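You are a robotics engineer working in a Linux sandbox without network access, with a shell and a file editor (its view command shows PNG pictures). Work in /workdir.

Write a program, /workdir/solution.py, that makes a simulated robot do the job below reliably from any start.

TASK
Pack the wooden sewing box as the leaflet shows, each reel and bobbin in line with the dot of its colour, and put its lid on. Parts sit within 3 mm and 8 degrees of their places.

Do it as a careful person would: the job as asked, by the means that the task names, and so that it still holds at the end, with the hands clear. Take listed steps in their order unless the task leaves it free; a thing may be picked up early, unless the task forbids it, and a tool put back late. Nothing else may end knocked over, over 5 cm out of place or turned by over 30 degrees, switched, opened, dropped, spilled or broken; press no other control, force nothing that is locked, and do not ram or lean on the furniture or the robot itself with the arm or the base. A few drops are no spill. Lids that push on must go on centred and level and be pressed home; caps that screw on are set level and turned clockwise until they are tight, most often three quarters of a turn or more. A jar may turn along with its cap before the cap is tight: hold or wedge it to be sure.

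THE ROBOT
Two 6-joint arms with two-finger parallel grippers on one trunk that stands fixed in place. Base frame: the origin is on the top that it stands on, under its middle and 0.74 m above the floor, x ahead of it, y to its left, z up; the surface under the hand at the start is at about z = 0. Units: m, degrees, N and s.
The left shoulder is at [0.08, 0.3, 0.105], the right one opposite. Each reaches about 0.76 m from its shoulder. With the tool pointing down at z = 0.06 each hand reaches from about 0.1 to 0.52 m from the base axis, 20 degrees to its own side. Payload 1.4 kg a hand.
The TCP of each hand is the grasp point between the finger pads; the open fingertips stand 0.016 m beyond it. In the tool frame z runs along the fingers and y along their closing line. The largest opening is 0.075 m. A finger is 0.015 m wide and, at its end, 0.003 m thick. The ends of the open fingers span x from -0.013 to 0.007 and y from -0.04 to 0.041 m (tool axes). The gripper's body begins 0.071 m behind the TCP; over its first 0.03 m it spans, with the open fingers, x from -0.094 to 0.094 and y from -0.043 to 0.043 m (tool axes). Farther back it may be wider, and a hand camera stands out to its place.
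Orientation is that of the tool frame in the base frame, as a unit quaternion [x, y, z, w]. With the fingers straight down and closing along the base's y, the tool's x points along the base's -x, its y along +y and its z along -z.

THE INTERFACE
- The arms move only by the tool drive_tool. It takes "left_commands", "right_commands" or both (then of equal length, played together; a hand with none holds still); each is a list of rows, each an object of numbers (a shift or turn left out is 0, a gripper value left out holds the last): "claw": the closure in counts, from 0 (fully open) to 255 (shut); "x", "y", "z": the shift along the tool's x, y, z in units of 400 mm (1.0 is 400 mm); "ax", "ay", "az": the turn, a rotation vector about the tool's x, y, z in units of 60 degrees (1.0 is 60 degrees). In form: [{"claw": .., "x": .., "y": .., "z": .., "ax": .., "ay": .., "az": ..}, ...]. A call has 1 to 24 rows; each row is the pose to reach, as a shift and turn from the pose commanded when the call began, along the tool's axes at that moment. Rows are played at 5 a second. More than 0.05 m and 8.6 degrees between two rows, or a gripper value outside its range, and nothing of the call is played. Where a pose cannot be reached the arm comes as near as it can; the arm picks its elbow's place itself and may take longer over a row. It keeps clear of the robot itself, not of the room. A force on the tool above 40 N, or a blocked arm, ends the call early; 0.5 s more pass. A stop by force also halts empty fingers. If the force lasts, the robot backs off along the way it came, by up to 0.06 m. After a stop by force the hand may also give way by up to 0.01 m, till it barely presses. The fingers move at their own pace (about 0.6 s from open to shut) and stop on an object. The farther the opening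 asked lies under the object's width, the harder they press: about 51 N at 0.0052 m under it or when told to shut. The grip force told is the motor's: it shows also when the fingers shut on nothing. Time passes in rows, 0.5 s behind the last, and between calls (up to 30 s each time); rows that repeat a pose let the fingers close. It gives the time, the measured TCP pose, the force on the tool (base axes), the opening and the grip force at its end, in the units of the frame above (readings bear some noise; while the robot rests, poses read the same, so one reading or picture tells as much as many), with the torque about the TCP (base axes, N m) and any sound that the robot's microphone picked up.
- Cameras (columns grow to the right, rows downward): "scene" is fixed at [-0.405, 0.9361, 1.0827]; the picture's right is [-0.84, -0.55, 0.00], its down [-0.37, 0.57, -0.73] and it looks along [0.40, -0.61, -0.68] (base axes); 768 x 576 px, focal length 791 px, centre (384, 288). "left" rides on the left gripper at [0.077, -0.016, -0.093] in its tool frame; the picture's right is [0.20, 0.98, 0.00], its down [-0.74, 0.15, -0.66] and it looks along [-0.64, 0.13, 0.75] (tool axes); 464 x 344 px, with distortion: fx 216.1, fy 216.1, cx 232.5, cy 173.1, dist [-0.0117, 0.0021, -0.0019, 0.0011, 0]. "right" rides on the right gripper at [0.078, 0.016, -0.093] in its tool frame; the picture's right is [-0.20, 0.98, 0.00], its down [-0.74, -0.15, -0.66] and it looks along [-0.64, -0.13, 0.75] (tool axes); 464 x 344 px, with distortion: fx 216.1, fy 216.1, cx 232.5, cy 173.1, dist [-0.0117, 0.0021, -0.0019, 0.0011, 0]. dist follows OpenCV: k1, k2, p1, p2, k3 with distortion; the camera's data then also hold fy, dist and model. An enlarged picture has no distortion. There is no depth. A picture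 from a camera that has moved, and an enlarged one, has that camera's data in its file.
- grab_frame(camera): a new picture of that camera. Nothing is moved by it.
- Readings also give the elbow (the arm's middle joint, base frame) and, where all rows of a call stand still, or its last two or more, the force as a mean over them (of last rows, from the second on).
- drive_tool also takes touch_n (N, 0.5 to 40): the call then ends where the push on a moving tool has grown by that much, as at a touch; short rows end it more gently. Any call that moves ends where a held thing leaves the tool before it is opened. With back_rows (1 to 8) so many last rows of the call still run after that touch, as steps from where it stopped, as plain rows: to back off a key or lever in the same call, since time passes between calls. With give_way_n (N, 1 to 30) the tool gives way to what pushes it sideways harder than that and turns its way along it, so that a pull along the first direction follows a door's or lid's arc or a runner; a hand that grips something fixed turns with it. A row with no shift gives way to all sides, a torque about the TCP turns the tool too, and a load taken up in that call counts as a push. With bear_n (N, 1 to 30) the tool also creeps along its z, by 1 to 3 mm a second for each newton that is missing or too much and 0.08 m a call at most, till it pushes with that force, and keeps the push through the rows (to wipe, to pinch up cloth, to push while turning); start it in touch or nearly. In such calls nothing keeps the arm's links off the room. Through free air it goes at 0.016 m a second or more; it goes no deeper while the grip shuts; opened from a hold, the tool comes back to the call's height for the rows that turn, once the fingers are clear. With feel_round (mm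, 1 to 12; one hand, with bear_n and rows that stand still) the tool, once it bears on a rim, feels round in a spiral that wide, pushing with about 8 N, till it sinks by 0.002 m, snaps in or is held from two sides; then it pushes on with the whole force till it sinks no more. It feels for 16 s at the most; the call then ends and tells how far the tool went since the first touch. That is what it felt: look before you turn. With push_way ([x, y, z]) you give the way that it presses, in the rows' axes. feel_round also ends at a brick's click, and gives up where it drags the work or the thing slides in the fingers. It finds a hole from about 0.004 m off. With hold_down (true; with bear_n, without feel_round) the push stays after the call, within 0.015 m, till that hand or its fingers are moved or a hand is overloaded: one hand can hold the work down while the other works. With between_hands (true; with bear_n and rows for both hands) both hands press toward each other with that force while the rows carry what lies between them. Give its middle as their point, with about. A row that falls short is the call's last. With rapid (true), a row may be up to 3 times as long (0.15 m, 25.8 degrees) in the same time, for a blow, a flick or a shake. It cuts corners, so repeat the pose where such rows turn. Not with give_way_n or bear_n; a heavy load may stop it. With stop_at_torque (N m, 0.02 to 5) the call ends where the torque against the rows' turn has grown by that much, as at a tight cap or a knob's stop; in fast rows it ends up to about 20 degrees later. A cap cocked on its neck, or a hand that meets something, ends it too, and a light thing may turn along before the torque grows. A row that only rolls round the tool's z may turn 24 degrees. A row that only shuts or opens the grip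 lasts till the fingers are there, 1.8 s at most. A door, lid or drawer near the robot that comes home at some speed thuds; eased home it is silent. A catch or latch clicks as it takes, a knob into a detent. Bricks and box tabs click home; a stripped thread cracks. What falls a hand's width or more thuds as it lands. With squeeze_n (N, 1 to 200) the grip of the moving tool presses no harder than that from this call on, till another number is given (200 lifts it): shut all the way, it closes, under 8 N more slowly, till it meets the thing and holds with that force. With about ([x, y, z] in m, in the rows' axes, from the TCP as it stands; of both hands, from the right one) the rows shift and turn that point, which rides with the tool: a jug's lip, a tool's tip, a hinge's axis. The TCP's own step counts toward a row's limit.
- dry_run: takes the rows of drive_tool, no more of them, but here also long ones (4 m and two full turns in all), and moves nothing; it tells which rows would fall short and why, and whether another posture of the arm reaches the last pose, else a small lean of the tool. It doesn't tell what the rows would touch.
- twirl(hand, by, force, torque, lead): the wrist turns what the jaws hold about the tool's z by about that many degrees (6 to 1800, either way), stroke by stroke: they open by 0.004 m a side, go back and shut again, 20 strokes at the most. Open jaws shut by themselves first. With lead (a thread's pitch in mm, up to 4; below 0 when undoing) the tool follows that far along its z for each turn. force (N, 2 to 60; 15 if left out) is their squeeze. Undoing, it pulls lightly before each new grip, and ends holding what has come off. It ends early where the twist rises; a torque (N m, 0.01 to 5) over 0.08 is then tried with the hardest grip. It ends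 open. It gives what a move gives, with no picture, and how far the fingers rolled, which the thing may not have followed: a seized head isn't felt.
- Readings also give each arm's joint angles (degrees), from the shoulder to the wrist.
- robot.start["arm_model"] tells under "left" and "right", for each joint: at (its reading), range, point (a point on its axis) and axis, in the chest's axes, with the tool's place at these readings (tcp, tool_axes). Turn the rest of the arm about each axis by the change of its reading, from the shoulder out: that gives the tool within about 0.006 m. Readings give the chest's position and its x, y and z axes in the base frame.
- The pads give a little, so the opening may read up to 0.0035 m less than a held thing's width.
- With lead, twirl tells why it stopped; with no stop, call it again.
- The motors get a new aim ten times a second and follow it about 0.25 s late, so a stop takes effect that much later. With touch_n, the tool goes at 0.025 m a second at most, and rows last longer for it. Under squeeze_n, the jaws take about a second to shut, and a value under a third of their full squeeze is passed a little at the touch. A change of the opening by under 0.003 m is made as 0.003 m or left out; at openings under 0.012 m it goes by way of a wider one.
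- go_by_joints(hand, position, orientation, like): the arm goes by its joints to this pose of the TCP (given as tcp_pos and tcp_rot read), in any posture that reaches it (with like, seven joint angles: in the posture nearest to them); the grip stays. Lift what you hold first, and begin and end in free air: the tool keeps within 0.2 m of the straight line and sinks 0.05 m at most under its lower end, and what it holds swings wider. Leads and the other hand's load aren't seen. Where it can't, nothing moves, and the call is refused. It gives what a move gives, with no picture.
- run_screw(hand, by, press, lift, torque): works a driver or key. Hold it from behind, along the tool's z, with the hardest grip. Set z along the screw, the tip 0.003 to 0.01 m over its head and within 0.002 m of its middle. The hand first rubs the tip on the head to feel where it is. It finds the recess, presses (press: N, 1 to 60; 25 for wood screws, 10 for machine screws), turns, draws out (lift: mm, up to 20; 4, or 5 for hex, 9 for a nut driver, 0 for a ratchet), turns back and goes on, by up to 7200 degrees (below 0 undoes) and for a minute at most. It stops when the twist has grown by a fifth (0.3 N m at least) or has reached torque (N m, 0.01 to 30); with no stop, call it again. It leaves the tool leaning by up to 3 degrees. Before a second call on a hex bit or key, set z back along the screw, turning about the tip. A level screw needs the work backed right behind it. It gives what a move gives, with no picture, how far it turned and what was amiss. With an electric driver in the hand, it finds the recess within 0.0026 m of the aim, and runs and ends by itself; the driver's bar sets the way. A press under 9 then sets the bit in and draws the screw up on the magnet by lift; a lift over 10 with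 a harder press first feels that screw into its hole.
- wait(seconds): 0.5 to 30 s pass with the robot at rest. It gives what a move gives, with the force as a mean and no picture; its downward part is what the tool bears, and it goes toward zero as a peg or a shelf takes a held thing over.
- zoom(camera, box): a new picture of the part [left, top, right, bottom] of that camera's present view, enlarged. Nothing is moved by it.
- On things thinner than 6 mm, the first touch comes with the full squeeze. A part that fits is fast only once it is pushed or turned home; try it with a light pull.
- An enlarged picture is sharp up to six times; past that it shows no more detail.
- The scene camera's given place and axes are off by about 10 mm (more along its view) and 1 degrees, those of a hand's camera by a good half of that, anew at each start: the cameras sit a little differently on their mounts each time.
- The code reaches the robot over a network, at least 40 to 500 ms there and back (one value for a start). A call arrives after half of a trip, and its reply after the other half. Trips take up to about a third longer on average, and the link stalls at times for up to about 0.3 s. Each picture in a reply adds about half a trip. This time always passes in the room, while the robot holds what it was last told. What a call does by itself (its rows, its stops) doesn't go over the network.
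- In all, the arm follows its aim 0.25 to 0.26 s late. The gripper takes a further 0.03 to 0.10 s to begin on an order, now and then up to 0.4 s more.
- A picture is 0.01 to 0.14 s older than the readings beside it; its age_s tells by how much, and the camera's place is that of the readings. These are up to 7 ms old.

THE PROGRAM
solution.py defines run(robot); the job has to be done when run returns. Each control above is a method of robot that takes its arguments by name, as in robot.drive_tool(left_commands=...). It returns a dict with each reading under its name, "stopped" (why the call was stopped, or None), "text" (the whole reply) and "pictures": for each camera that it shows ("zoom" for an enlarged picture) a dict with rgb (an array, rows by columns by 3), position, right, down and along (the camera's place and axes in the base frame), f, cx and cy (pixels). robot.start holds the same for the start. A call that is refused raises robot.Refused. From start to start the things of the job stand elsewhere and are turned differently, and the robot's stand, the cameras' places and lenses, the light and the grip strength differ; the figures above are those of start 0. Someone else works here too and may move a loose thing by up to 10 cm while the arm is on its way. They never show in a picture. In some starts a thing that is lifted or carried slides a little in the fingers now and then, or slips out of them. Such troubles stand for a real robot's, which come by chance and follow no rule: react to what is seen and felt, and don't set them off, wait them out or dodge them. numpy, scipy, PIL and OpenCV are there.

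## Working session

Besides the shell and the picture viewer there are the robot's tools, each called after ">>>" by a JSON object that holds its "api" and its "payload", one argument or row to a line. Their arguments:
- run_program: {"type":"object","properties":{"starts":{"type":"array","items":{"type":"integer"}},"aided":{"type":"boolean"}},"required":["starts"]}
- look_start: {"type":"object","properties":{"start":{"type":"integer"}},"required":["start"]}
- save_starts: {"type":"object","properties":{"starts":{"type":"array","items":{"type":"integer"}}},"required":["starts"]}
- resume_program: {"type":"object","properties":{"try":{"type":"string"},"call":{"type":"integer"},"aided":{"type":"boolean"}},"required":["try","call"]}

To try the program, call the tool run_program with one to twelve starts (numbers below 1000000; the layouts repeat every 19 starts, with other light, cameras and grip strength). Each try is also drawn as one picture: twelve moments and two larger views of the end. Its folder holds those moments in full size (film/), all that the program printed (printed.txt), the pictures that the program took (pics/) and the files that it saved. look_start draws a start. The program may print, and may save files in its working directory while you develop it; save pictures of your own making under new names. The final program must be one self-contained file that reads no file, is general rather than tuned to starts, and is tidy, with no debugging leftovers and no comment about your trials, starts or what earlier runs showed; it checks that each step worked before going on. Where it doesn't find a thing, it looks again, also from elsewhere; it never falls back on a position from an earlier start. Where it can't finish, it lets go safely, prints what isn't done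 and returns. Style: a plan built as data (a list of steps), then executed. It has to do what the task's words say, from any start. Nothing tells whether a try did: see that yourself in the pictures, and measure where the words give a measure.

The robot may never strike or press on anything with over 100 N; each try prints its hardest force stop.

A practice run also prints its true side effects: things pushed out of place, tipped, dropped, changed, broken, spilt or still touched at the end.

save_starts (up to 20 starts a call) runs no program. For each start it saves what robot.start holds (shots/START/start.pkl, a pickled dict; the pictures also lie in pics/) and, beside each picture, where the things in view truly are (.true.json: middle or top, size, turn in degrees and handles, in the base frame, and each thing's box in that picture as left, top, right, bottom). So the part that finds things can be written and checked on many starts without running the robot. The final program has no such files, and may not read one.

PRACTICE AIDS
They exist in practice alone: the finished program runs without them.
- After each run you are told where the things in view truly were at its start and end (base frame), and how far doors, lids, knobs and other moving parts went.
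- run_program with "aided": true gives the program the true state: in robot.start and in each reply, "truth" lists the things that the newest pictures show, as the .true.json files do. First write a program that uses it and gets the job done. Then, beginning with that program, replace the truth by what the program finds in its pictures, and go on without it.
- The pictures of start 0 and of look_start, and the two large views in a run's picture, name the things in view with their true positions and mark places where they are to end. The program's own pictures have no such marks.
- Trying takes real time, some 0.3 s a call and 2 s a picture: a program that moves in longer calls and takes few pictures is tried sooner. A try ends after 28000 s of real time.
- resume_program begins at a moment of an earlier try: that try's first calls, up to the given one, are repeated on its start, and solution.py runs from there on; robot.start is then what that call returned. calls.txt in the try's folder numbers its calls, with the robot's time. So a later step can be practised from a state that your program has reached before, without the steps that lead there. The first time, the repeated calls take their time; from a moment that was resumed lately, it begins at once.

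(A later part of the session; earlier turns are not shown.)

```bash
cd /workdir; cat mod/planner.py mod/world.py
```

```text
from arm import *

# ---------------------------------------------------------------- room to move

TILTS = np.arange(-138, 139, 6) * DEG
PINCH = np.array([-1.5, 0, 11]) * MM
GAP, LET_GO, RELAY = 2.5 * MM, 1.5 * MM, 4.0


class Kind:
    """A sort of part. A hold is (height, spin, offset, width, dislike), in mm and degrees; spins is how often it looks
    the same in a turn about its axis, and flips about its side; set down askew by up to lean, it falls onto its foot;
    let go by drop above its seat, it slides home."""

    def __init__(self, shape, colour, holds, spins=24, flips=2, lean=18, drop=0):
        self.shape, self.colour, self.round, self.lean, self.drop = shape, colour, spins > 2, lean * DEG, drop * MM
        height, spin, offset, width, self.dislike = np.array(holds, float).T
        self.widths, self.lowest = width * MM, height.min() * MM
        self.spins = turn(Z, np.arange(spins) * 2 * np.pi / spins)
        self.flips = shift(*shape.centre) @ turn(Y, np.arange(flips) * 2 * np.pi / flips) @ shift(*-shape.centre)
        self.twins = (self.flips[:, None] @ self.spins).reshape(-1, 4, 4)
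        holds = turn(Z, spin * DEG) @ shift(offset * MM, 0, height * MM)
        self.grasps = self.twins @ (holds @ turn(Y, np.pi - TILTS)[:, None] @ shift(*-PINCH))[:, :, None]
        self.outline = shape.points[::1 + len(shape.points) // 150]

    def nearest(self, goal, T):
        """The pose most like T in which the part looks the same as it does at goal."""
        twins = goal @ self.twins
        best = twins[np.einsum('kij,ij', twins[:, :3, :3], T[:3, :3]).argmax()]
        R = best[:3, :3].T @ T[:3, :3]
        return best @ turn(Z, self.round * np.arctan2(R[Y, X] - R[X, Y], R[X, X] + R[Y, Y]))


def heights(width, *levels):
    return [(level, 0, 0, width, 0.25 * i) for i, level in enumerate(levels)]


@functools.cache
def hand_balls(opening):
    """Small balls along the edges of the fingers' hulls, the palm and the camera; the farther from the fingertips, the larger."""
    z, hull = np.r_[16, 13.4, np.arange(10, -42, -3), np.arange(-45, -73, -6)], FINGER[[0, 1, -2, -1]] * (1, 0.94, 1, 1)
    back, front, thick = (np.interp(-z, -hull[:, 0], hull[:, i]) for i in (1, 2, 3))
    finger = np.vstack([np.c_[x, y + opening / MM / 2, z] for x, y in (
        (back, 0 * z), (front, 0 * z), (front, thick), (back + 0.3 * thick, 0.7 * thick), ((back + front) / 2, 0.9 * thick))])
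    palm = [(x, y, -70) for x in range(-94, 20, 12) for y in (0, 22, 43)]
    half = np.vstack([np.c_[finger, np.interp(finger[:, Z], (-65, -40, 10), (4, 1.4, 1.2))], np.c_[palm, np.full(len(palm), 5)],
                      [(83, 17, -100, 23), (52, 10, -108, 24), (20, 10, -110, 28)]])
    return np.vstack([half, half * (1, -1, 1, 1)]) * MM


def carry(T, balls):
    centres = apply(T, balls[:, :3])
    return np.concatenate([centres, np.broadcast_to(balls[:, 3:], (*centres.shape[:-1], 1))], -1)


def gap_between(balls, others):
    a, b = balls[..., :3], others[:, :3]
    apart = np.sqrt(np.abs((a * a).sum(-1)[..., None] + (b * b).sum(-1) - 2 * a @ b.T))
    return ((apart - others[:, 3]).min(-1) - balls[..., 3]).min(-1)


class Terrain:
    """The heights of things as seen from above, and for each height how far each place is from anything higher."""

    CELL, CORNER, SIZE = 1.5 * MM, np.array([-0.09, -0.54]), np.array([560, 860])

    def __init__(self, bodies):
        self.height = np.zeros(self.SIZE, np.float32)
        for hull in sorted((apply(body.T, hull) for body in bodies for hull in body.shape.hulls), key=lambda h: h[:, Z].max()):
            step = 0.5 * MM if hull[:, Z].max() < 0.075 else 0.015
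            corners = np.round((hull[:, 1::-1] - self.CORNER[::-1]) / self.CELL * 16).astype(np.int32)
            cv2.fillConvexPoly(self.height, cv2.convexHull(corners), max(np.ceil(hull[:, Z].max() / step - 0.3) * step, 0.0), shift=4)
        self.levels, self.maps = np.unique(self.height), {}

    def cells(self, points):
        return np.clip(np.round((points[..., :2] - self.CORNER) / self.CELL), 0, self.SIZE - 1).astype(np.int32) @ (self.SIZE[1], 1)

    def top(self, points):
        return self.height.ravel()[self.cells(points)]

    def clearance(self, balls, margin=0.0):
        """The least sideways distance from some balls to anything that reaches up to them."""
        radius, cells = balls[..., 3] + margin, self.cells(balls)
        level, room = np.searchsorted(self.levels, balls[..., Z] - radius, 'right') - 1, np.zeros(cells.shape, np.float32)
        for k in np.flatnonzero(np.bincount(level[level >= 0])):
            if k not in self.maps:
                free = cv2.distanceTransform((self.height <= self.levels[k]).astype(np.uint8), cv2.DIST_L2, 5)
                self.maps[k] = (np.minimum(free, 85) * 3).astype(np.uint8).ravel()
            here = level == k
            room[here] = self.maps[k][cells[here]] * (self.CELL / 3)
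        return (room - radius).min(-1)

    def hides(self, points, eyes):
        """The share of some points that is hidden from each of some eyes."""
        along = points[:, None] + (eyes[:, None, None] - points[:, None]) * np.linspace(0.04, 0.6, 15)[:, None]
        return (self.top(along) > along[..., Z]).any(-1).mean(-1)

    def lift(self, kind, T):
        """How far a part has to rise to be free of its neighbours, and the fingers to be free of the part."""
        points, lifts = apply(T, kind.outline), np.arange(0.015, 0.12, 0.005)
        free = self.clearance(carry(shift(z=lifts), np.c_[points, np.full(len(points), 8 * MM)])) > 0
        return max(lifts[free.argmax()], np.ptp(points[:, Z]) - kind.lowest * abs(T[Z, Z]) + 0.012)


LINK_BALLS = (BALLS[:, 0] >= 2) & (BALLS[:, 0] <= 5)


def routes(belief, terrain, hand, goal, load):
    """Ways, as waypoints in joint angles, that take an arm and the balls of its load to a goal; the roomiest first."""
    start, raised = belief.q[hand], np.array([0, 5, 11, 19, 30, 45])[:, None] * DEG * (0, -1, 0, 0, 0, 0)
    folded = [np.r_[q[0], np.array([-25, 115, 65, 0]) * DEG, q[5]] for q in (start, goal)]
    ways = np.array([(start, a, b, goal) for a in (*(start + raised), folded[0]) for b in (*(goal + raised), folded[1])])
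    q = np.concatenate([np.linspace(ways[:, i], ways[:, i + 1], n, axis=1)[:, 1:] for i, n in enumerate((6, 36, 7))], 1)[:, :-1]
    arm, tools = belief.balls(hand, q), belief.tool(hand, q)
    balls = np.concatenate([arm[..., LINK_BALLS, :], carry(tools, load)], -2)
    other, = set(SIDE) - {hand}
    from_ends = np.minimum(*(length(tools[..., :3, 3] - belief.tool(hand, end)[:3, 3]) for end in (start, goal)))
    tight = [terrain.clearance(balls, margin) < 0 for margin in (0.5 * MM, np.minimum(0.3 * from_ends + MM, 0.014)[..., None], 0.025)]
    struck = tight[0] | (gap_between(arm, np.vstack([belief.balls(other), POLE])) < 0)
    leaving = np.cumprod(struck, axis=1).astype(bool) & (np.arange(q.shape[1]) < 4)
    effort = np.abs(np.diff(ways, axis=1)).max(2).sum(1) + 2 * (tools[..., Z, 3].max(1) - tools[..., Z, 3].min())
    cost = effort + (4 * leaving + 2 * tight[1] + 0.03 * tight[2]).sum(1)
    cost[(struck & ~leaving).any(1) | (ways[..., 1].min(1) < LOWEST[1])] = np.inf
    return [list(ways[k, 1:]) for k in np.argsort(cost) if np.isfinite(cost[k])]


# ---------------------------------------------------------------- where and how to hold a part

PARKED = {'left': np.array([75, -35, 125, 70, 0, 0]) * DEG, 'right': np.array([0, -60, 120, 80, 0, 0]) * DEG}


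def opening_for(width, gap):
    return round(float(np.clip(width + 2 * gap, 0.013, WIDE)), 3)


def strain(belief, terrain, hand, tools, width, gap, lift, sights):
    """How awkward it is to come straight down to each of some tool poses (infinite: impossible) with some points in sight,
    and the room at the fingers."""
    shape, tools = tools.shape[:-2], tools.reshape(-1, 4, 4)
    cost, room = np.full(len(tools), np.inf), np.zeros(len(tools))
    i = np.flatnonzero((tools[:, Z, Z] < -0.42) & (np.abs(tools[:, Z, Y]) < 0.4))
    if len(i):
        q = belief.joints(hand, tools[i])
        slack = np.minimum(joint_room(q), joint_room(belief.joints(hand, shift(z=lift) @ tools[i])))
        i, q, slack = (a[slack > 1.5 * DEG] for a in (i, q, slack))
    if len(i):
        room[i] = np.min([terrain.clearance(carry(tools[i], hand_balls(w))) for w in {round(width, 3), opening_for(width, gap)}], 0)
        i, q, slack = (a[room[i] > 0] for a in (i, q, slack))
    if len(i):
        other, = set(SIDE) - {hand}
        arm, cameras = belief.balls(hand, q), shift(z=lift / 2) @ tools[i] @ belief.place(hand)
        free = np.min([terrain.clearance(arm[:, LINK_BALLS]), gap_between(arm, np.vstack([belief.balls(other, PARKED[other]), POLE])) - 5 * MM,
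                       gap_between(arm[:, BALLS[:, 0] >= 4], np.vstack([FOOT, belief.balls(hand)[:2]])) + 12 * MM], 0)
        cost[i] = (4 * np.exp(-room[i] / (2.5 * MM)) + 4 * np.exp(-room[i] / MM) + 2.5 * np.exp(-slack / (4 * DEG)) + 3 * np.exp(-np.abs(free) / (15 * MM))
                   + 2 * (1 + tools[i, Z, Z]) + 12 * tools[i, Z, Y] ** 2 + 0.06 * q[:, 5] ** 2
                   + 4 * terrain.hides(sights, cameras[:, :3, 3]) ** 2 + 1.5 * np.maximum(cameras[:, Z, Z] + 0.55, 0)
                   + sum(weight * np.exp(-dot(q - bad, q - bad) / (20 * DEG) ** 2) for bad, weight in belief.shunned[hand])
                   + np.where(free > 5 * MM, 0, np.inf))
    return cost.reshape(shape), room.reshape(shape)


@dataclasses.dataclass
class Move:
    """A way down to a part that lies, or is to lie, at pose T."""
    cost: float
    hand: str = ''
    T: np.ndarray = None
    tool: np.ndarray = None
    width: float = 0.0
    room: float = 0.0
    lift: float = 0.0
    gap: float = 0.0
    final: bool = False
    drop: float = 0.0
    lean: float = 0.0

    @property
    def opening(self):
        return opening_for(self.width, self.gap + min(self.room / 2, 2 * self.gap + MM))


class Router:
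    """Plans one part's way to its goal, if need be over stops on the table, where the other hand or another grip takes over.
    With no goal, any stop far enough from where the part is will do."""

    def __init__(self, belief, terrain, kind, goal, source):
        self.belief, self.terrain, self.kind, self.goal, self.source = belief, terrain, kind, goal, source
        self.stops, self.depth, self.onward = [], 0, {hand: np.full(kind.grasps.shape[:2], np.inf) for hand in SIDE}
        for hand, drop in itertools.product(SIDE, {0, kind.drop}) if goal is not None else ():
            self.onward[hand] = np.minimum(self.onward[hand], self.table(hand, shift(z=drop) @ goal) + (drop > 0))

    def sights(self, T):
        """Points of the part that the hand's camera should see just before it is at pose T."""
        centre = self.kind.shape.centre
        return apply(shift(z=8 * MM) @ T, centre + 0.6 * (self.kind.shape.corners - centre))

    def strains(self, hand, T, grasps, gap=GAP):
        lift = self.terrain.lift(self.kind, T)
        both = [strain(self.belief, self.terrain, hand, T @ grasps[:, k], width, gap, lift, self.sights(T)) for k, width in enumerate(self.kind.widths)]
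        return *np.stack(both, 2), lift

    def table(self, hand, T):
        """The least strain at a pose for each tilt and hold."""
        grasps = self.kind.grasps[:, :, :len(self.kind.spins) * (1 + (T[Z, Z] < 0.5 and len(self.kind.flips) > 1))]
        return self.strains(hand, T, grasps, 0)[0].min(2)

    def rests(self, lying):
        """Poses on free parts of the table, well apart."""
        kind, rests = self.kind, []
        spots = shift(*np.array(list(itertools.product(np.arange(0.13, 0.4, 0.02), np.arange(-0.3, 0.3, 0.02)))).T)
        if lying:
            turns = turn(Z, np.arange(6) * np.pi / 3) @ shift(-kind.shape.centre[Z], 0, kind.shape.hi[X]) @ turn(Y, 90 * DEG)
        else:
            turns = turn(Z, np.arange(1 if kind.round else 6) * np.pi / 6)
        for R in turns:
            outline = apply(R, kind.outline) * (1, 1, 0) + (0, 0, MM)
            room = self.terrain.clearance(carry(spots, np.c_[outline, np.zeros(len(outline))]))
            merit = np.minimum(room, 0.05) - 0.2 * length(spots[:, :2, 3] - (0.2, 0))
            if self.goal is None:
                merit[length(spots[:, :2, 3] - self.source[:2, 3]) < 0.08] = -1
            for _ in range(5 if len(turns) == 1 else 2):
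                k = np.where(room > 0.012, merit, -1).argmax()
                if room[k] > 0.012 and merit[k] > -1:
                    rests.append(spots[k] @ R)
                    merit[length(spots[:, :2, 3] - spots[k, :2, 3]) < 0.055] = -1
        return rests

    def leans(self, T, anyhow=False):
        """By how many steps of tilt a part may be set down askew at a stop, and the dislike of each."""
        most = int(self.kind.lean / (6 * DEG) + 0.01) if T[Z, Z] > 0.5 else 0
        return [(k, 1.5 * (k / max(most, 1)) ** 2 if abs(k) <= most else 40 + abs(k)) for k in range(-15, 16) if abs(k) <= most or anyhow]

    def widen(self):
        """Adds stops where the part stands, and the next time stops where it lies."""
        self.depth += 1
        if self.depth == 1 or self.kind.round:
            self.stops += [[T, {hand: self.table(hand, T) for hand in SIDE}, np.inf] for T in self.rests(self.depth > 1)]
        for _ in range(2):
            for stop in self.stops:
                T, tables, _ = stop
                done = self.goal is None and T[Z, Z] > 0.5
                stop[2] = 0 if done else RELAY * (1 + (T[Z, Z] < 0.5)) + min((tables[h] + self.kind.dislike + self.onward[h]).min() for h in SIDE)
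            for (T, tables, later), hand in itertools.product(self.stops, SIDE):
                for k, dislike in self.leans(T):
                    self.onward[hand] = np.minimum(self.onward[hand], np.roll(tables[hand], k, 0) + dislike + later)

    def search(self, moves):
        while True:
            best = min(moves(), key=lambda move: move.cost, default=Move(np.inf))
            if best.cost < (RELAY + 1, 4 * RELAY, np.inf)[self.depth] or self.depth == 2:
                return best
            self.widen()

    def take(self, T, nearness=0.0):
        """The best grasp of the part at pose T; with nearness, one that needs little turning of the hand."""
        tools = T @ self.kind.grasps

        def moves():
            for hand, (cost, room, lift) in strains.items():
                total = cost + (self.onward[hand] + self.kind.dislike)[..., None] + nearness * self.turning(hand, tools)
                k = np.unravel_index(total.argmin(), total.shape)
                yield Move(total[k] + (GAP - gap) / MM * 3, hand, T, tools[k], self.kind.widths[k[1]], room[k], lift, gap)

        for gap in (GAP, LET_GO):
            strains = {hand: self.strains(hand, T, self.kind.grasps, gap) for hand in SIDE}
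            if any(np.isfinite(cost).any() for cost, _, _ in strains.values()) and np.isfinite((best := self.search(moves)).cost):
                return best
        return Move(np.inf)

    def put(self, hand, grip, width, nearness=0.0):
        """The best place to bring the part to, held at pose grip in the tool; if nothing else fits, it is set down anyhow."""
        def move(T, poses, dislike, final):
            drops = np.array([0, 2 * MM, 5 * MM]) + final * self.kind.drop * np.array([[0], [1]])
            lift, tools = self.terrain.lift(self.kind, T), shift(z=drops.reshape(-1, 1)) @ poses @ inv(grip)
            cost, room = strain(self.belief, self.terrain, hand, tools, width, 0, lift, self.sights(T))
            cost = cost + dislike + np.c_[[0, 1.5, 6, 1, 3, 8]] + nearness * self.turning(hand, tools)
            k = np.unravel_index(cost.argmin(), cost.shape)
            return Move(cost[k], hand, T, tools[k], width, max(room[k] - LET_GO, 0), lift, LET_GO, final, drops.flat[k[0]])

        def moves(anyhow=False):
            if self.goal is not None:
                yield move(self.goal, self.goal @ self.kind.twins, 0, True)
            for T, _, later in self.stops:
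                for k, dislike in self.leans(T, anyhow):
                    poses = T @ self.kind.twins @ twist(np.r_[0, 0, 0, grip[Y, :3] * k * 6 * DEG], self.kind.shape.centre)
                    poses[:, Z, 3] -= apply(poses, self.kind.outline)[..., Z].min(1)
                    yield move(T, poses, dislike + min(later, 100), False)

        best = self.search(moves)
        return best if np.isfinite(best.cost) else self.search(functools.partial(moves, True))

    def turning(self, hand, tools):
        return np.sqrt(np.abs(3 - np.einsum('...ij,ij', tools[..., :3, :3], self.belief.tool(hand)[:3, :3])))
from planner import *

# ---------------------------------------------------------------- the things of the job


@dataclasses.dataclass(eq=False)
class Part:
    """seat is its place in the box (mm, degrees), catch how high above that it can be caught, and play how far off,
    along and across, it still goes in. T is where it was last seen; it is lost when it was missed there since,
    and vouched for when a search has then found it in that very place."""
    name: str
    kind: Kind
    seat: tuple
    catch: float
    play: tuple
    tight: bool = False
    T: np.ndarray = None
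    packed: bool = False
    lost: bool = False
    vouched: bool = False
    tries: int = 0

    @property
    def body(self):
        return Body(self.kind.shape, self.T)


def make_parts():
    """The parts, those first that are the easiest to tell from the rest."""
    flat = [(22, 0, 0, 8, 0), (28, 0, 0, 8, 0.25), (33, 0, 0, 8, 1.25), (22, 90, 0, 40, 1), (28, 90, 0, 40, 1.25), (22, 90, 3.5, 40, 2), (28, 90, 3.5, 40, 2.25)]
    along = [(height, 0, offset, 5, abs(offset) / 25 + height / 30 - 1) for height in (30, 38) for offset in (0, -25, 25, -50, 50, -68, 68)]
    return [Part('lid', Kind(LID, 'lid', heights(18, 24), 2, 1, 0), (0, 0, RIM - 6, 0), 6, (1.1, 1.1), True),
            Part('tape measure', Kind(TAPE, 'pink', heights(48, 14.5, 12.8), drop=1.5), (-34, -2, FLOOR, 0), 5.7, (1.6, 1.6)),
            Part('pincushion', Kind(CUSHION, 'green', heights(40, 17, 20, 23), flips=1, drop=4), (100, 52, FLOOR, 0), 7.6, (0.9, 0.9)),
            Part('needle tube', Kind(TUBE, 'purple', heights(16, 34, 43), lean=6, drop=5), (100, -26, FLOOR, 0), 15.6, (0.9, 0.9)),
            Part('divider', Kind(DIVIDER, 'beech', along, 2, 2, 0), (64, 0, FLOOR, 90), 46.1, (6, 0.7)),
            *(Part(f'{t} reel', Kind(reel_shape(t), t, heights(30, 26, 33), drop=5), (0, 50, FLOOR, 0), 26.1, (1.5, 1.5)) for t in THREADS[::-1]),
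            Part('chalk', Kind(CHALK, 'chalk', flat, 2, 4, 6, 4), (100, -62, FLOOR, 0), 13.4, (3, 0.6)),
            Part('thimble', Kind(THIMBLE, 'brass', [*heights(18, 8, 11), (16.3, 0, 0, 17, 2)], flips=1, drop=3), (100, 6, 26.6, 0), 12, (2, 2)),
            *(Part(f'{t} bobbin', Kind(bobbin_shape(t), t, heights(20, 7.4, 8.6, 9.8)), (0, -56, SHELF, 0), 9.2, (1.3, 1.3), True)
              for t in THREADS[::-1])]


BOX_AREA, BOARD_AREA, LID_AREA = ((0.14, 0.55), (-0.08, 0.42)), ((0.14, 0.55), (-0.38, 0.1)), ((0.12, 0.56), (0.22, 0.72))
PART_AREAS = (((0.27, 0.57), (-0.38, 0.13)), ((0.01, 0.32), (-0.38, 0.13)))
UNEXPLORED = Body(Shape([(100, 520, -400, 700, 0, 70, 'table'), (520, 760, -400, 700, 0, 250, 'paper')], pitch=100), np.eye(4))
ASIDE = {hand: np.array([(base, *bend, 0, 0) for base in bases for bend in ((-60, 120, 80), (-35, 125, 70), (-75, 150, 45), (0, 80, 80))]) * DEG
         for hand, bases in (('left', (75, 0, 40, 110, 140, -35)), ('right', (0, 30, 60)))}


def grid(area, n=7, height=0.02):
    return np.array([(x, y, height) for x in np.linspace(*area[0], n) for y in np.linspace(*area[1], n)])


def around(point, reach):
    return (point[X] - reach, point[X] + reach), (point[Y] - reach, point[Y] + reach)


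class World:
    """What is known of the table, and the looks that keep it up to date."""

    def __init__(self, robot):
        self.robot, self.belief = robot, Belief(robot.start)
        self.arms = {hand: Arm(robot, hand, self.belief) for hand in SIDE}
        self.gain = {name: white_balance(picture['rgb']) for name, picture in robot.start['pictures'].items()}
        self.lens = {name: View(name, picture, self.gain[name]) for name, picture in robot.start['pictures'].items()}
        self.parts = {part.name: part for part in make_parts()}
        self.landmarks, self.props, self.wall, self.dots = {}, {}, -0.39, np.zeros((5, 5))
        self.surveyed, self.held, self.holder, self.grip = False, None, None, None

    # ------------------------------------------------------------ bodies

    def landmark(self, name):
        return Body(self.landmarks[name], self.belief.place(name))

    def goal(self, part):
        x, y, z, yaw = part.seat
        if part.kind.colour in THREADS:
            x = COLUMNS[self.threads().index(part.kind.colour)]
        return self.belief.place('box') @ shift(x * MM, y * MM, z * MM) @ turn(Z, yaw * DEG)

    def threads(self):
        """The dots' colours from one end of the shelf to the other."""
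        return tuple(THREADS[k] for k in linear_sum_assignment(self.dots)[1])

    def load(self):
        return self.belief.tool(self.holder) @ self.grip

    def things(self, *but):
        for part in self.parts.values():
            if part.packed or part is self.held:
                part.T = self.goal(part) if part.packed else self.load()
        return [part.body for part in self.parts.values() if part.T is not None and part not in but]

    def fixtures(self, *but):
        return [STAND, POSTS, *self.props.values(), *(self.landmark(name) for name in self.landmarks if name not in but)]

    def scenery(self, view, *but):
        """All bodies that a view may show, but for some."""
        bodies = [TABLE, *self.fixtures(*but), *self.things(*but)]
        if view.name in SIDE:
            bodies += [Body(PALM, view.tool), *fingers(view.tool, view.opening)]
        return bodies

    def terrain(self, *but):
        wall = Body(Shape([(-90, 760, -600, self.wall / MM, 0, 600, 'table')], pitch=100), np.eye(4))
        return Terrain([wall, *self.fixtures(), *self.things(self.held, *but), *([] if self.surveyed else [UNEXPLORED])])

    # ------------------------------------------------------------ moving about

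    def travel(self, hand, goal, opening=None, then=()):
        """Takes an arm to some joint angles, if it can then go on to others."""
        arm = self.arms[hand]
        if np.abs(goal - arm.q).max() > 0.8 * DEG:
            balls = hand_balls(round(max(arm.opening, opening or 0), 2))[::2]
            if self.held and hand == self.holder:
                points = apply(self.grip, self.held.kind.outline[::2])
                balls = np.vstack([balls, np.c_[points, np.full(len(points), MM)]])
            for way in routes(self.belief, self.terrain(), hand, goal, balls)[:12:3]:
                if arm.allowed([*way, *then]):
                    return arm.follow(way, opening)
            raise NoWay(f'no free way for the {hand} arm')

    def park(self, *hands):
        for hand in hands:
            self.travel(hand, PARKED[hand])

    def unblock(self, points):
        """Moves the arms to where they hide the fewest of some points from the scene camera."""
        eye = self.belief.camera('scene')[:3, 3]
        rays = unit(points - eye)
        for hand, postures in ASIDE.items():
            balls = self.belief.balls(hand, np.vstack([self.belief.q[hand], postures]))
            centres = balls[..., :3] - eye
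            hidden = ((centres ** 2).sum(-1)[..., None] - (centres @ rays.T) ** 2 < (balls[..., 3:] + 0.01) ** 2).any(1).mean(1)
            cost = hidden[1:] + 0.015 * length(postures - self.belief.q[hand]) + 0.02
            for k in np.argsort(cost)[:np.sum(cost < hidden[0])]:
                with contextlib.suppress(NoWay):
                    self.travel(hand, postures[k])
                    break

    def visit(self, hand, point, side=0.0, distance=0.18):
        """Turns a hand's camera on a point, from so far to the side; tells whether it could."""
        out = point - SHOULDER[hand]
        yaw, tilt, far = np.array(list(itertools.product(np.arange(-75, 76, 15) * DEG, np.arange(0, 46, 15) * DEG, (0.1, 0.13, 0.17, 0.22)))).T
        tools = shift(*point) @ turn(Z, np.arctan2(out[Y], out[X]) + yaw) @ turn(Y, np.pi - tilt) @ shift(0.35 * far - 0.04, 0, -far)
        q, (other,) = self.belief.joints(hand, tools), set(SIDE) - {hand}
        cost = np.where((joint_room(q) > 3 * DEG) & (tools[:, Z, 3] > 0.11), np.abs(yaw - side) + tilt + 8 * np.abs(far - distance), np.inf)
        for k in np.argsort(cost)[:min(np.isfinite(cost).sum(), 4)]:
            with contextlib.suppress(NoWay):
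                self.park(other)
                self.travel(hand, q[k], opening=WIDE)
                return True
        return False

    # ------------------------------------------------------------ looking

    def picture(self, name, points=None, most=6.0):
        """A view of a camera, enlarged up to most times to hold some points."""
        if points is None:
            picture = self.robot.grab_frame(camera=name)['pictures'][name]
        else:
            lens = self.lens[name]
            lens.T = self.belief.camera(name)
            uv = np.clip(lens.project(points), 0, lens.size)
            size = np.clip((np.ptp(uv, axis=0) / lens.size).max(), 1 / most, 1) * lens.size
            corner = np.clip((uv.min(0) + uv.max(0) - size) / 2, 0, lens.size - size)
            picture = self.robot.zoom(camera=name, box=np.r_[corner, corner + size].astype(int).tolist())['pictures']['zoom']
        view = View(name, picture, self.gain[name])
        if name in SIDE:
            self.belief.moved(name, inverse(name, view.T @ inv(self.belief.origin[name])))
            view.tool, view.opening = self.belief.tool(name), self.arms[name].opening
        view.T = self.belief.camera(name)
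        for hand in set(SIDE) - {name}:
            view.hide(self.belief.balls(hand)[1:])
        view.hide(POLE)
        view.truth = self.robot.truth  # dev
        return view

    def align(self, view, *but):
        """Corrects the belief by the landmarks in a view, and tells how well each one showed."""
        scores, board = {}, self.belief.place('board') if 'board' in self.landmarks else None
        for name in [name for name in self.landmarks if name not in but]:
            body = self.landmark(name)
            if view.shows(view.project(apply(body.T, body.shape.points[::7]))).mean() > 0.03:
                fit = self.belief.learn(view, functools.partial(self.belief.place, name), [body], self.scenery(view, name, *but))
                scores[name] = fit.score if fit.count >= 40 else 0.0
                if view.name in SIDE:
                    view.tool = self.belief.tool(view.name)
        if board is not None:
            for thing in (*self.parts.values(), *self.props.values()):
                if thing.T is not None:
                    thing.T = self.belief.place('board') @ inv(board) @ thing.T
        return scores

    def overview(self, area, *but):
        self.unblock(grid(area))
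        view = self.picture('scene', grid(area))
        self.align(view, *but)
        return view

    def calibrate(self, hand):
        """Finds how the camera sits on a hand, from its open fingers."""
        view = self.picture(hand, apply(self.belief.tool(hand), [(x, y, z) for x, z in ((0.01, 0.035), (-0.05, -0.05)) for y in (-0.06, 0.06)]))
        fit = self.belief.learn(view, lambda x: self.belief.tool(hand, x=x), fingers(view.tool, view.opening, 5),
                                fingers(view.tool @ shift(z=-0.1 * MM), view.opening + 0.2 * MM), 0.3)
        return fit.score
```

```bash
cd /workdir; cat mod/search.py mod/arm.py
```

```text
from world import *

# ---------------------------------------------------------------- finding things

SURE, LIKELY = 0.66, 0.55
LEVEL, ASKEW = spread((0, 0, 0.5), (0.5, 0.5, 0)), spread((2, 2, 2), (10, 10, 10))
HOLDERS = {DIVIDER: shift(0.122, 0, 0.006) @ turn(Z, 90 * DEG), CHALK: shift(0.01, 0.093, 0.006) @ turn(Z, 90 * DEG)}
PARTS_AREA = (0.01, 0.57), (-0.38, 0.13)


class Finder(World):
    """Finds the box, the board, the leaflet and the parts, wherever they are."""

    def best_rectangle(self, view, shape, height, area, *but):
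        """The pose of a box, board or lid anywhere in an area, and the share of its edges that the view shows."""
        others, found = self.scenery(view, *but), [(None, 0.0)]
        for T in shift(z=6 * MM * (shape is LID)) @ np.array(rectangles(view, shape.hi[:2], height, area, 7)):
            for twin in (T, T @ turn(Z, np.pi))[:1 + (shape is not LID)]:
                for cov in (spread((7, 7, 4), (0.6, 0.6, 2)), spread(4, 0.7)):
                    fit = Fit(view, [Body(shape, twin)], others, twin[:3, 3], cov)
                    twin = fit.motion @ twin
                    if fit.score < 0.25:
                        break
                found.append((twin, fit.score * min(fit.count / 150, 1)))
            if max(score for _, score in found) > 0.62:
                break
        return max(found, key=lambda f: f[1])

    def find_rectangle(self, shape, height, area, *but):
        for widen in (0, 0.05, 0.12):
            wider = tuple((lo - widen, hi + widen) for lo, hi in area)
            view = self.overview(wider, *but)
            T, score = self.best_rectangle(view, shape, height, wider, *but)
            if score > 0.45:
                return T, view
        raise Trouble('the box, its lid or the board is not to be seen')

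    def find_landmark(self, name, shape, height, area):
        T, view = self.find_rectangle(shape, height, area, name)
        self.landmarks[name] = shape
        self.belief.put(name, shift(*T[:2, 3]) @ turn(Z, np.arctan2(T[Y, X], T[X, X])), spread((8, 8, 0), (0, 0, 1.5)))
        self.align(view)
        return view

    def find_lid(self, area):
        """The lid lies level, on its board or on the table."""
        lid = self.parts['lid']
        T, view = self.find_rectangle(LID, 0.018, area, lid)
        ray, height = T[:3, 3] - view.eye, self.ground(T[:3, 3], lid) if self.surveyed else 6 * MM
        lid.T, lid.lost = shift(*view.eye + ray * (height - view.eye[Z]) / ray[Z]) @ turn(Z, np.arctan2(T[Y, X], T[X, X])), False

    def find_leaflet(self):
        """The leaflet stands behind the board and the box, leaning back."""
        board = self.belief.place('board')
        view = self.overview(((board[X, 3] + 0.14, board[X, 3] + 0.34), (board[Y, 3] + 0.03, board[Y, 3] + 0.56)))
        guesses = board @ shift(0.165, np.array([0.3, 0.25, 0.35, 0.2, 0.4]), 0.002) @ turn(Y, -58 * DEG)
        fits = [(Fit(view, [Body(LEAFLET, T)], self.scenery(view), T[:3, 3], spread((8, 18, 0.5), (0.1, 1, 2))), T) for T in guesses]
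        fit, T = max(fits, key=lambda f: f[0].score)
        self.props['leaflet'] = Body(LEAFLET, fit.motion @ T if fit.score > 0.5 else guesses[0])

    def read_dots(self, view):
        points = apply(self.belief.place('box'), np.array([(x, DOT_ROW, SHELF) for x in COLUMNS]) * MM)
        uv, clear = view.project(points), cast(view.eye, unit(points - view.eye), self.scenery(view))[0] > length(points - view.eye) - 2 * MM
        colours, expected = sample(view.rgb, uv), RGB[[PAINTS.index(t) for t in THREADS]]
        self.dots += (clear & view.shows(uv))[:, None] * length(colours[:, None] - expected)

    def ground(self, point, part):
        """The height of the table, board, floor, shelf or lid that a part would rest on at a point."""
        tops = [0.0]
        for body in (*self.fixtures(), *(b for b in self.things(part) if b.shape is LID)):
            blocks, p = body.shape.blocks, apply(inv(body.T), point)[:2]
            wide = (np.ptp(blocks[:, :2], axis=2) > 0.04) & (blocks[:, :2, 0] < p) & (p < blocks[:, :2, 1])
            tops += list(blocks[wide.all(1), Z, 1] + body.T[Z, 3])
        return max(tops)

    def resting(self, part, view, seed, pitch, yaw):
        """A part, so turned, that rests where a view sees the point seed."""
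        shape, ray = part.kind.shape, seed - view.eye
        R = turn(Z, yaw) @ turn(Y, pitch) @ shift(*-shape.centre)
        for _ in range(2):
            seed = view.eye + ray * (self.ground(seed, part) - apply(R, part.kind.outline)[:, Z].min() - view.eye[Z]) / ray[Z]
        return Body(shape, shift(*seed) @ R)

    def postures(self, part, view, seed):
        """Likely poses of a part at a seed, each with the freedom that goes with it: standing, lying or leaning."""
        kind, others = part.kind, self.scenery(view, part)
        for pitches, yaws, freedom in (((0,), range(0, 1 if kind.round else 180, 20), LEVEL),
                                       ((90,), range(0, 180 if len(kind.flips) > 1 else 360, 36), LEVEL), ((20, 45), range(0, 360, 72), ASKEW)):
            cov = freedom + spread((4, 4, 0), (0, 0, 15))
            patches = [Patch(view, self.resting(part, view, seed, p * DEG, yaw * DEG), others, kind.colour) for p in pitches for yaw in yaws]
            T, match = max((patch.search(cov, 3) for patch in patches if patch.seen > 0.15), key=lambda t: t[1], default=(None, 0))
            if match > 0.25:
                sighting = Sighting(view, Body(kind.shape, T), others, kind.colour, cov * 0.5)
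                if sighting.quality > 0.42:
                    yield sighting.T, freedom

    def confirm(self, part, T, freedom, views):
        """A part's pose as all views that show it there have it, and how well they agree with it."""
        shape, cov, votes = part.kind.shape, freedom + spread((3, 3, 0), (0, 0, 4)), []
        for view in views:
            body, others = Body(shape, T), self.scenery(view, part)
            if view.shows(view.project(body.corners)).any() and Patch(view, body, others, part.kind.colour).seen > 0.3:
                sighting = Sighting(view, body, others, part.kind.colour, cov)
                votes.append(((sighting.match + sighting.score) / 2, sighting.seen * min(view.pixels_per_metre(body.centre) * MM, 1.5)))
                if votes[-1][0] > LIKELY:
                    T, cov = sighting.T, sighting.cov + spread((1.5, 1.5, 0), (0, 0, 1)) + 0.1 * freedom
                elif len(votes) > 1 and max(votes)[0] < LIKELY:
                    break
        quality, weight = np.array([(0.3, 0.2), *votes]).T
        doubt = buried(apply(T, part.kind.outline), [*self.fixtures(), *self.things(part)]) + 0.05 * (freedom is ASKEW)
        return T, quality @ weight / weight.sum() - doubt

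    def candidates(self, part, views, area):
        shape, wooden = part.kind.shape, [self.landmark(name) for name in self.landmarks]
        if shape in HOLDERS:
            yield self.belief.place('board') @ HOLDERS[shape], LEVEL
        for view in views:
            known = [*self.things(part), self.props['leaflet'], STAND, POSTS, *(fingers(view.tool, view.opening) if view.name in SIDE else [])]
            for seed in blobs(view, part.kind.colour, min(shape.hi[X], 0.02), shape.centre[Z] + 5 * MM, area, known, wooden, 3):
                yield from self.postures(part, view, seed)

    def find(self, part, views, area, least, witnesses=()):
        """Looks for a part in some views; others may bear out what they show."""
        best = None, least
        for T, freedom in self.candidates(part, views, area):
            best = max(best, self.confirm(part, T, freedom, [*views, *witnesses]), key=lambda b: b[1])
            if best[1] > SURE:
                break
        if best[0] is not None:
            part.T, part.lost = best[0], False
            part.quality = best[1]  # dev
        return best[0] is not None

    def glance(self, hand, point, side=0.0, distance=0.18):
        """A view of a point from a hand's camera, if that hand gets there."""
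        if not self.visit(hand, point, side, distance):
            return []
        view = self.picture(hand)
        self.align(view)
        return [view]

    def glimpse(self, point, side=0.0, distance=0.16):
        """A view of a point from the hand that is nearer to it, or else from the other."""
        first, second = sorted(SIDE, key=lambda hand: length(self.arms[hand].tool[:3, 3] - point) + length(SHOULDER[hand] - point))
        return self.glance(first, point, side, distance) or self.glance(second, point, side, distance)

    def looks(self, point):
        """Views of the place round a point and then of the whole table, each with the area to search in it."""
        if point is not None:
            yield [self.overview(around(point, 0.14))], around(point, 0.14)
            for side in (0, 0.9, -0.9):
                yield self.glimpse(point * (1, 1, 0), side, 0.2), around(point, 0.16)
        for x, y in itertools.product((0.13, 0.43), (-0.25, 0.05, 0.35)):
            yield [self.overview(around((x, y), 0.17))], around((x, y), 0.17)
        for y, x in itertools.product((-0.15, 0, -0.3, 0.15, 0.35), (0.45, 0.3, 0.13)):
            yield self.glimpse(np.array([x, y, 0]), 0, 0.2), around((x, y), 0.14)

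    def hunt(self, part):
        """Looks for a part that was not seen or is no longer where it was, till a second, closer look bears it out."""
        last, seen = part.T, []
        if part.kind.shape is LID:
            self.find_lid(around(last[:3, 3], 0.28))
        for views, area in self.looks(None if last is None else part.body.centre) if part.lost else ():
            if self.find(part, views, area, LIKELY - 0.07, seen[-3:]):
                closer = self.glimpse(part.body.centre, 0.5, 0.13)
                closer += [self.picture(view.name, part.body.centre + grid(around((0, 0), 0.04), 2, 0), 3) for view in closer]
                dev('  hunt', part.name, part.body.centre / MM, f'{part.quality:.2f}', len(seen))
                if self.find(part, closer[::-1] + views, around(part.body.centre, 0.025), LIKELY - 0.03):
                    break
                part.T, part.lost = last, True
            seen += views
        if part.lost:
            raise Trouble(f'the {part.name} is not to be seen')
        dev('  found', part.name, part.body.centre / MM, part.T[Z, :3])
        part.vouched = last is not None and length(part.body.centre - apply(last, part.kind.shape.centre)) < 6 * MM

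    def review(self, view, part):
        """Follows up the loose neighbours of a part that a view does not show where they were."""
        for other in self.neighbours(part, 0.16):
            patch = Patch(view, other.body, self.scenery(view, other), other.kind.colour)
            if patch.seen > 0.6 and (match := patch.search(spread((2.5, 2.5, 1), 2), 2)[1]) < 0.3:
                before = other.body.centre  # dev
                self.find(other, [view], around(other.body.centre, 0.13), LIKELY + 0.05)
                dev('  review', other.name, f'{match:.2f}', (other.body.centre - before) / MM)

    def neighbours(self, part, reach):
        """The loose parts near a part, the nearest first."""
        loose = [other for other in self.parts.values() if other.T is not None and not other.packed and other.kind.shape is not LID]
        apart = {other: length(apply(other.T, other.kind.outline) - part.body.centre).min() for other in loose if other is not part}
        return sorted((other for other in apart if apart[other] < reach), key=apart.get)

    def check_landmarks(self):
        """Finds the box and the board again, if they are no longer where they were."""
        for name, height in (('box', RIM * MM), ('board', 6 * MM)):
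            middle = self.belief.place(name)[:3, 3]
            self.belief.loosen(name, spread((1, 1, 0), (0, 0, 0.3)))
            self.unblock(grid(around(middle, 0.14)))
            score = self.align(self.picture('scene', grid(around(middle, 0.17)))).get(name, 0)
            dev('  landmark', name, f'{score:.2f}')
            if score < 0.4:
                with contextlib.suppress(Trouble):
                    self.find_landmark(name, self.landmarks[name], height, around(middle, 0.27))
                    dev('  REFOUND', (self.belief.place(name)[:3, 3] - middle) / MM)

    # ------------------------------------------------------------ the first look round

    def wake(self):
        """Lifts the hands out of the way, and finds how the cameras sit."""
        for arm in self.arms.values():
            if arm.tool[Z, 3] < 0.16:
                arm.follow([arm.q - np.array([0, 20, 0, 0, 0, 0]) * DEG])
        self.park(*SIDE)
        for hand in SIDE:
            if not any(self.calibrate(hand) > 0.3 for _ in range(2)):
                raise Trouble(f'the {hand} camera does not show its fingers')
        self.belief.learn(self.picture('scene'), lambda x: np.eye(4), [STAND], [TABLE, POSTS])

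    def find_box(self):
        """Finds the box, its lid, the board and the leaflet, and reads the dots."""
        views = [self.find_landmark('box', box_shape(), RIM * MM, BOX_AREA)]
        self.find_landmark('board', BOARD, 6 * MM, BOARD_AREA)
        self.wall = min(self.wall, self.belief.place('board')[Y, 3] - 0.3)
        self.find_leaflet()
        self.find_lid(LID_AREA)
        self.props['lid board'] = Body(LID_BOARD, shift(z=-6 * MM) @ self.parts['lid'].T)
        for side in (0, -0.8):
            views += self.glance('left', self.belief.place('box')[:3, 3], side)
        for view in views:
            self.read_dots(view)
        if (self.dots.argmin(1) != linear_sum_assignment(self.dots)[1]).sum() > 1:
            raise Trouble('the dots are hard to tell apart')
        self.landmarks['box'] = box_shape(self.threads())
        dev('dots', self.threads(), self.dots.argmin(1))

    def find_parts(self):
        """Finds the parts; one that stays hidden is searched for when its turn comes."""
        views = [self.overview(area) for area in PART_AREAS]
        for hand, x, y, side in (('left', 0, 0.08, 0), ('right', -0.1, 0, 0), ('right', 0.05, 0, 0.6), ('right', 0.03, -0.08, -0.4)):
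            views += self.glance(hand, self.belief.place('board')[:3, 3] + (x, y, 0), side)
        for least, part in itertools.product((LIKELY + 0.05, LIKELY - 0.05), self.parts.values()):
            if part.T is None:
                part.lost = not self.find(part, views, PARTS_AREA, least)
        for part in self.parts.values():
            if part.lost:
                dev('unseen', part.name)
                with contextlib.suppress(Trouble):
                    self.hunt(part)
        self.surveyed = True
from belief import *
from dev import *  # dev

# ---------------------------------------------------------------- driving an arm

WIDE = 0.075
STIFFNESS = np.array([70, 70, 70, 9, 9, 9])
FRICTION = np.array([0.15, 0.4, 0.33, 0.38, 0.27, 0.18]) * DEG
BACKLASH = np.array([0.45, 0, 0, 0, 0.5, 0.5]) * DEG


class Trouble(Exception):
    """A move or a look did not turn out as planned."""


class NoWay(Trouble):
    """No move was found, and none was made."""


class Caught(Trouble):
    """The hand, or what it holds, is stuck."""


def strides(hand, start, end, pace):
    """Joint angles from start to end, so far apart that each makes one row, easing in and out."""
    fine = np.linspace(start, end, 41)
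    T = forward(hand, fine)
    steps = untwist(inv(T[:-1]) @ T[1:], np.zeros(3))
    rows = np.r_[0, np.cumsum(np.maximum(length(steps[:, :3]) / 0.043, length(steps[:, 3:]) / (7.2 * DEG)) / pace + 1e-9)]
    share = np.cumsum(np.r_[0.7, np.ones(int(rows[-1])), 0.3])
    return np.array([np.interp(share / share[-1] * rows[-1], rows, column) for column in fine.T]).T


class Arm:
    """One arm. aim holds the joint angles last commanded; the soft joints trail them by their sag and,
    in the sense in which they last moved, by their friction."""

    def __init__(self, robot, hand, belief):
        self.robot, self.hand, self.belief = robot, hand, belief
        self.note(robot.start)
        self.aim, self.sense, self.sag = self.q, np.zeros(6), np.zeros(6)

    @property
    def q(self):
        return self.belief.q[self.hand]

    @property
    def tool(self):
        return self.belief.tool(self.hand)

    def note(self, reply):
        self.belief.moved(self.hand, inverse(self.hand, read_pose(reply, self.hand)))
        self.opening = reply[self.hand + '_opening']
        self.force = np.array(reply[self.hand + '_contact_force'])  # dev

    def commands(self, rows, opening=None):
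        claw = {} if opening is None else {'claw': float(np.clip(255 * (1 - opening / WIDE), 0, 255))}
        steps = untwist(inv(forward(self.hand, self.aim)) @ forward(self.hand, rows), np.zeros(3))
        for before, after in zip(steps[:, 3:], steps[1:, 3:]):
            after -= 2 * np.pi * unit(after) * (length(after - before) > np.pi)
        steps /= np.repeat([0.4, 60 * DEG], 3)
        return {self.hand + '_commands': [dict(zip(('x', 'y', 'z', 'ax', 'ay', 'az'), step.tolist()), **claw) for step in steps]}

    def allowed(self, waypoints):
        """Whether the robot would follow a way without coming too near to itself."""
        rows = np.vstack([np.linspace(a, b, n + 1)[1:] for a, b, n in zip([self.aim, *waypoints], waypoints, (3, 14, 3, 2))])
        with contextlib.suppress(self.robot.Refused):
            text = self.robot.dry_run(**self.commands(rows))['text']
            if 'fall short' in text: dev('  DRY', text[:200], self.q / DEG, waypoints[-1] / DEG)  # dev
            return 'fall short' not in text
        return False

    def play(self, rows, opening=None, **options):
        """Commands joint angles, a row for each."""
        if length(untwist(inv(forward(self.hand, self.aim)) @ forward(self.hand, rows[0]), np.zeros(3)) / np.repeat([0.045, 8 * DEG], 3)) > 1.4:
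            rows = [*strides(self.hand, self.aim, rows[0], 0.7), *rows[1:]]
        for some in np.array_split(np.array(rows), (len(rows) + 23) // 24):
            try:
                reply = self.robot.drive_tool(**self.commands(some, opening), **options)
            except self.robot.Refused as refusal:
                raise Trouble(f'the {self.hand} arm refused a move: {refusal}') from None
            self.note(reply)
            self.aim = some[-1]
            if len(reply['text'].split('time:')[0]) > 3: dev('  TEXT', reply['text'].split('time:')[0].strip())  # dev
            if reply['stopped']:
                self.aim, self.sense = self.q, np.zeros(6)
                raise Trouble(f'the {self.hand} arm was stopped: {reply["stopped"]}')

    def lead(self, path):
        """What to command so that the joints follow a path."""
        rows, q = [], self.q
        for goal in path:
            moving = ((goal - q) * self.sense > 0) | (np.abs(goal - q) > np.maximum(BACKLASH / 2, 0.1 * DEG))
            self.sense, q = np.where(moving, np.sign(goal - q), self.sense), np.where(moving, goal, q)
            rows.append(goal + self.sag + FRICTION * self.sense)
        return np.array(rows)

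    def sweep(self, path, opening=None):
        """Follows a path through free air."""
        self.play(self.lead(path), opening)

    def follow(self, waypoints, opening=None):
        """Drives through waypoints in joint angles, slowly on the first and the last leg."""
        legs = zip([self.q, *waypoints], waypoints, (0.5, 1, 0.5))
        self.sweep([q for a, b, pace in legs if np.abs(a - b).max() > 0.01 * DEG for q in strides(self.hand, a, b, pace)], opening)
        if not alike(self.tool, self.belief.tool(self.hand, waypoints[-1]), 20 * MM, 6 * DEG):
            dev('  LAG', (waypoints[-1] - self.q) / DEG, self.force)
            self.aim = self.q
            raise Trouble(f'the {self.hand} arm did not get there')

    def line(self, T, step=12 * MM):
        """Joint angles along a straight line of the tool, about step apart and closer at the end."""
        d = untwist(T @ inv(self.tool), self.tool[:3, 3])
        share = np.cumsum(np.r_[np.ones(int(max(length(d[:3]) / step, length(d[3:]) / (4 * DEG)))), 0.6, 0.25])
        path = self.belief.joints(self.hand, twist(d * share[:, None] / share[-1], self.tool[:3, 3]) @ self.tool)
        if joint_room(path).min() < -1.5 * DEG:
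            raise Trouble(f'the {self.hand} arm cannot reach')
        return path

    def glide(self, T, step=8 * MM):
        """Moves straight on toward T, giving way to whatever it meets; tells how far above T it ends."""
        self.play(self.lead(self.line(T, step)))
        return (self.tool - T)[Z, 3]

    def descend(self, T):
        """Comes straight down to T, making up for a small lag; tells how far above T it stays."""
        lag, extra = self.glide(T), 0.0
        while 1.2 * MM < lag < 7 * MM and extra < 4 * MM:
            extra += 0.7 * lag
            lag = self.glide(shift(z=-extra) @ T) - extra
        return lag

    def rise(self, height, warily=False):
        """Moves straight up by so much; warily, it first makes sure that the hand is not caught."""
        start = self.tool
        for up in (11 * MM, height) if warily and height > 16 * MM else (height,):
            if self.glide(shift(z=up) @ start, 12 * MM) < -7 * MM:
                self.ease()
                raise Caught(f'the {self.hand} hand does not come free')

    def home_in(self, T, opening=None):
        """Comes down to T with each joint always from the same side, so that its backlash repeats, and learns from where it ends."""
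        path, share = self.line(shift(z=3 * MM) @ T), np.array([1, 0.6, 0.25, 0.08, 0])
        self.sweep(np.vstack([path - BACKLASH, self.belief.joints(self.hand, shift(z=3 * MM * share) @ T) - share[:, None] * BACKLASH]), opening)
        lag = self.belief.joints(self.hand, T) - self.q
        self.sag = np.clip(self.sag + 0.4 * lag / max(np.abs(lag).max() / DEG, 1), -1.2 * DEG, 1.2 * DEG)

    def press(self, T, point, force):
        """Pushes a point that rides with the tool straight down, toward tool pose T, and eases off again."""
        goal = self.lead([self.belief.joints(self.hand, T)])[0]
        lever = untwist(self.belief.tool(self.hand, self.q + 1e-6 * np.eye(6)) @ inv(self.tool), point)[:, Z] / 1e-6
        self.play(np.repeat(strides(self.hand, self.aim, goal - force * lever / STIFFNESS, 0.3), 2, 0))
        dev('  pressed', force, (self.tool - T)[:3, 3] / MM, self.force)
        self.ease()

    def ease(self):
        """Stays where it is, and pushes on nothing."""
        self.play(strides(self.hand, self.aim, self.q + self.sag, 0.6))

    def grip(self, opening, **options):
        self.play([self.aim], opening, **options)
```

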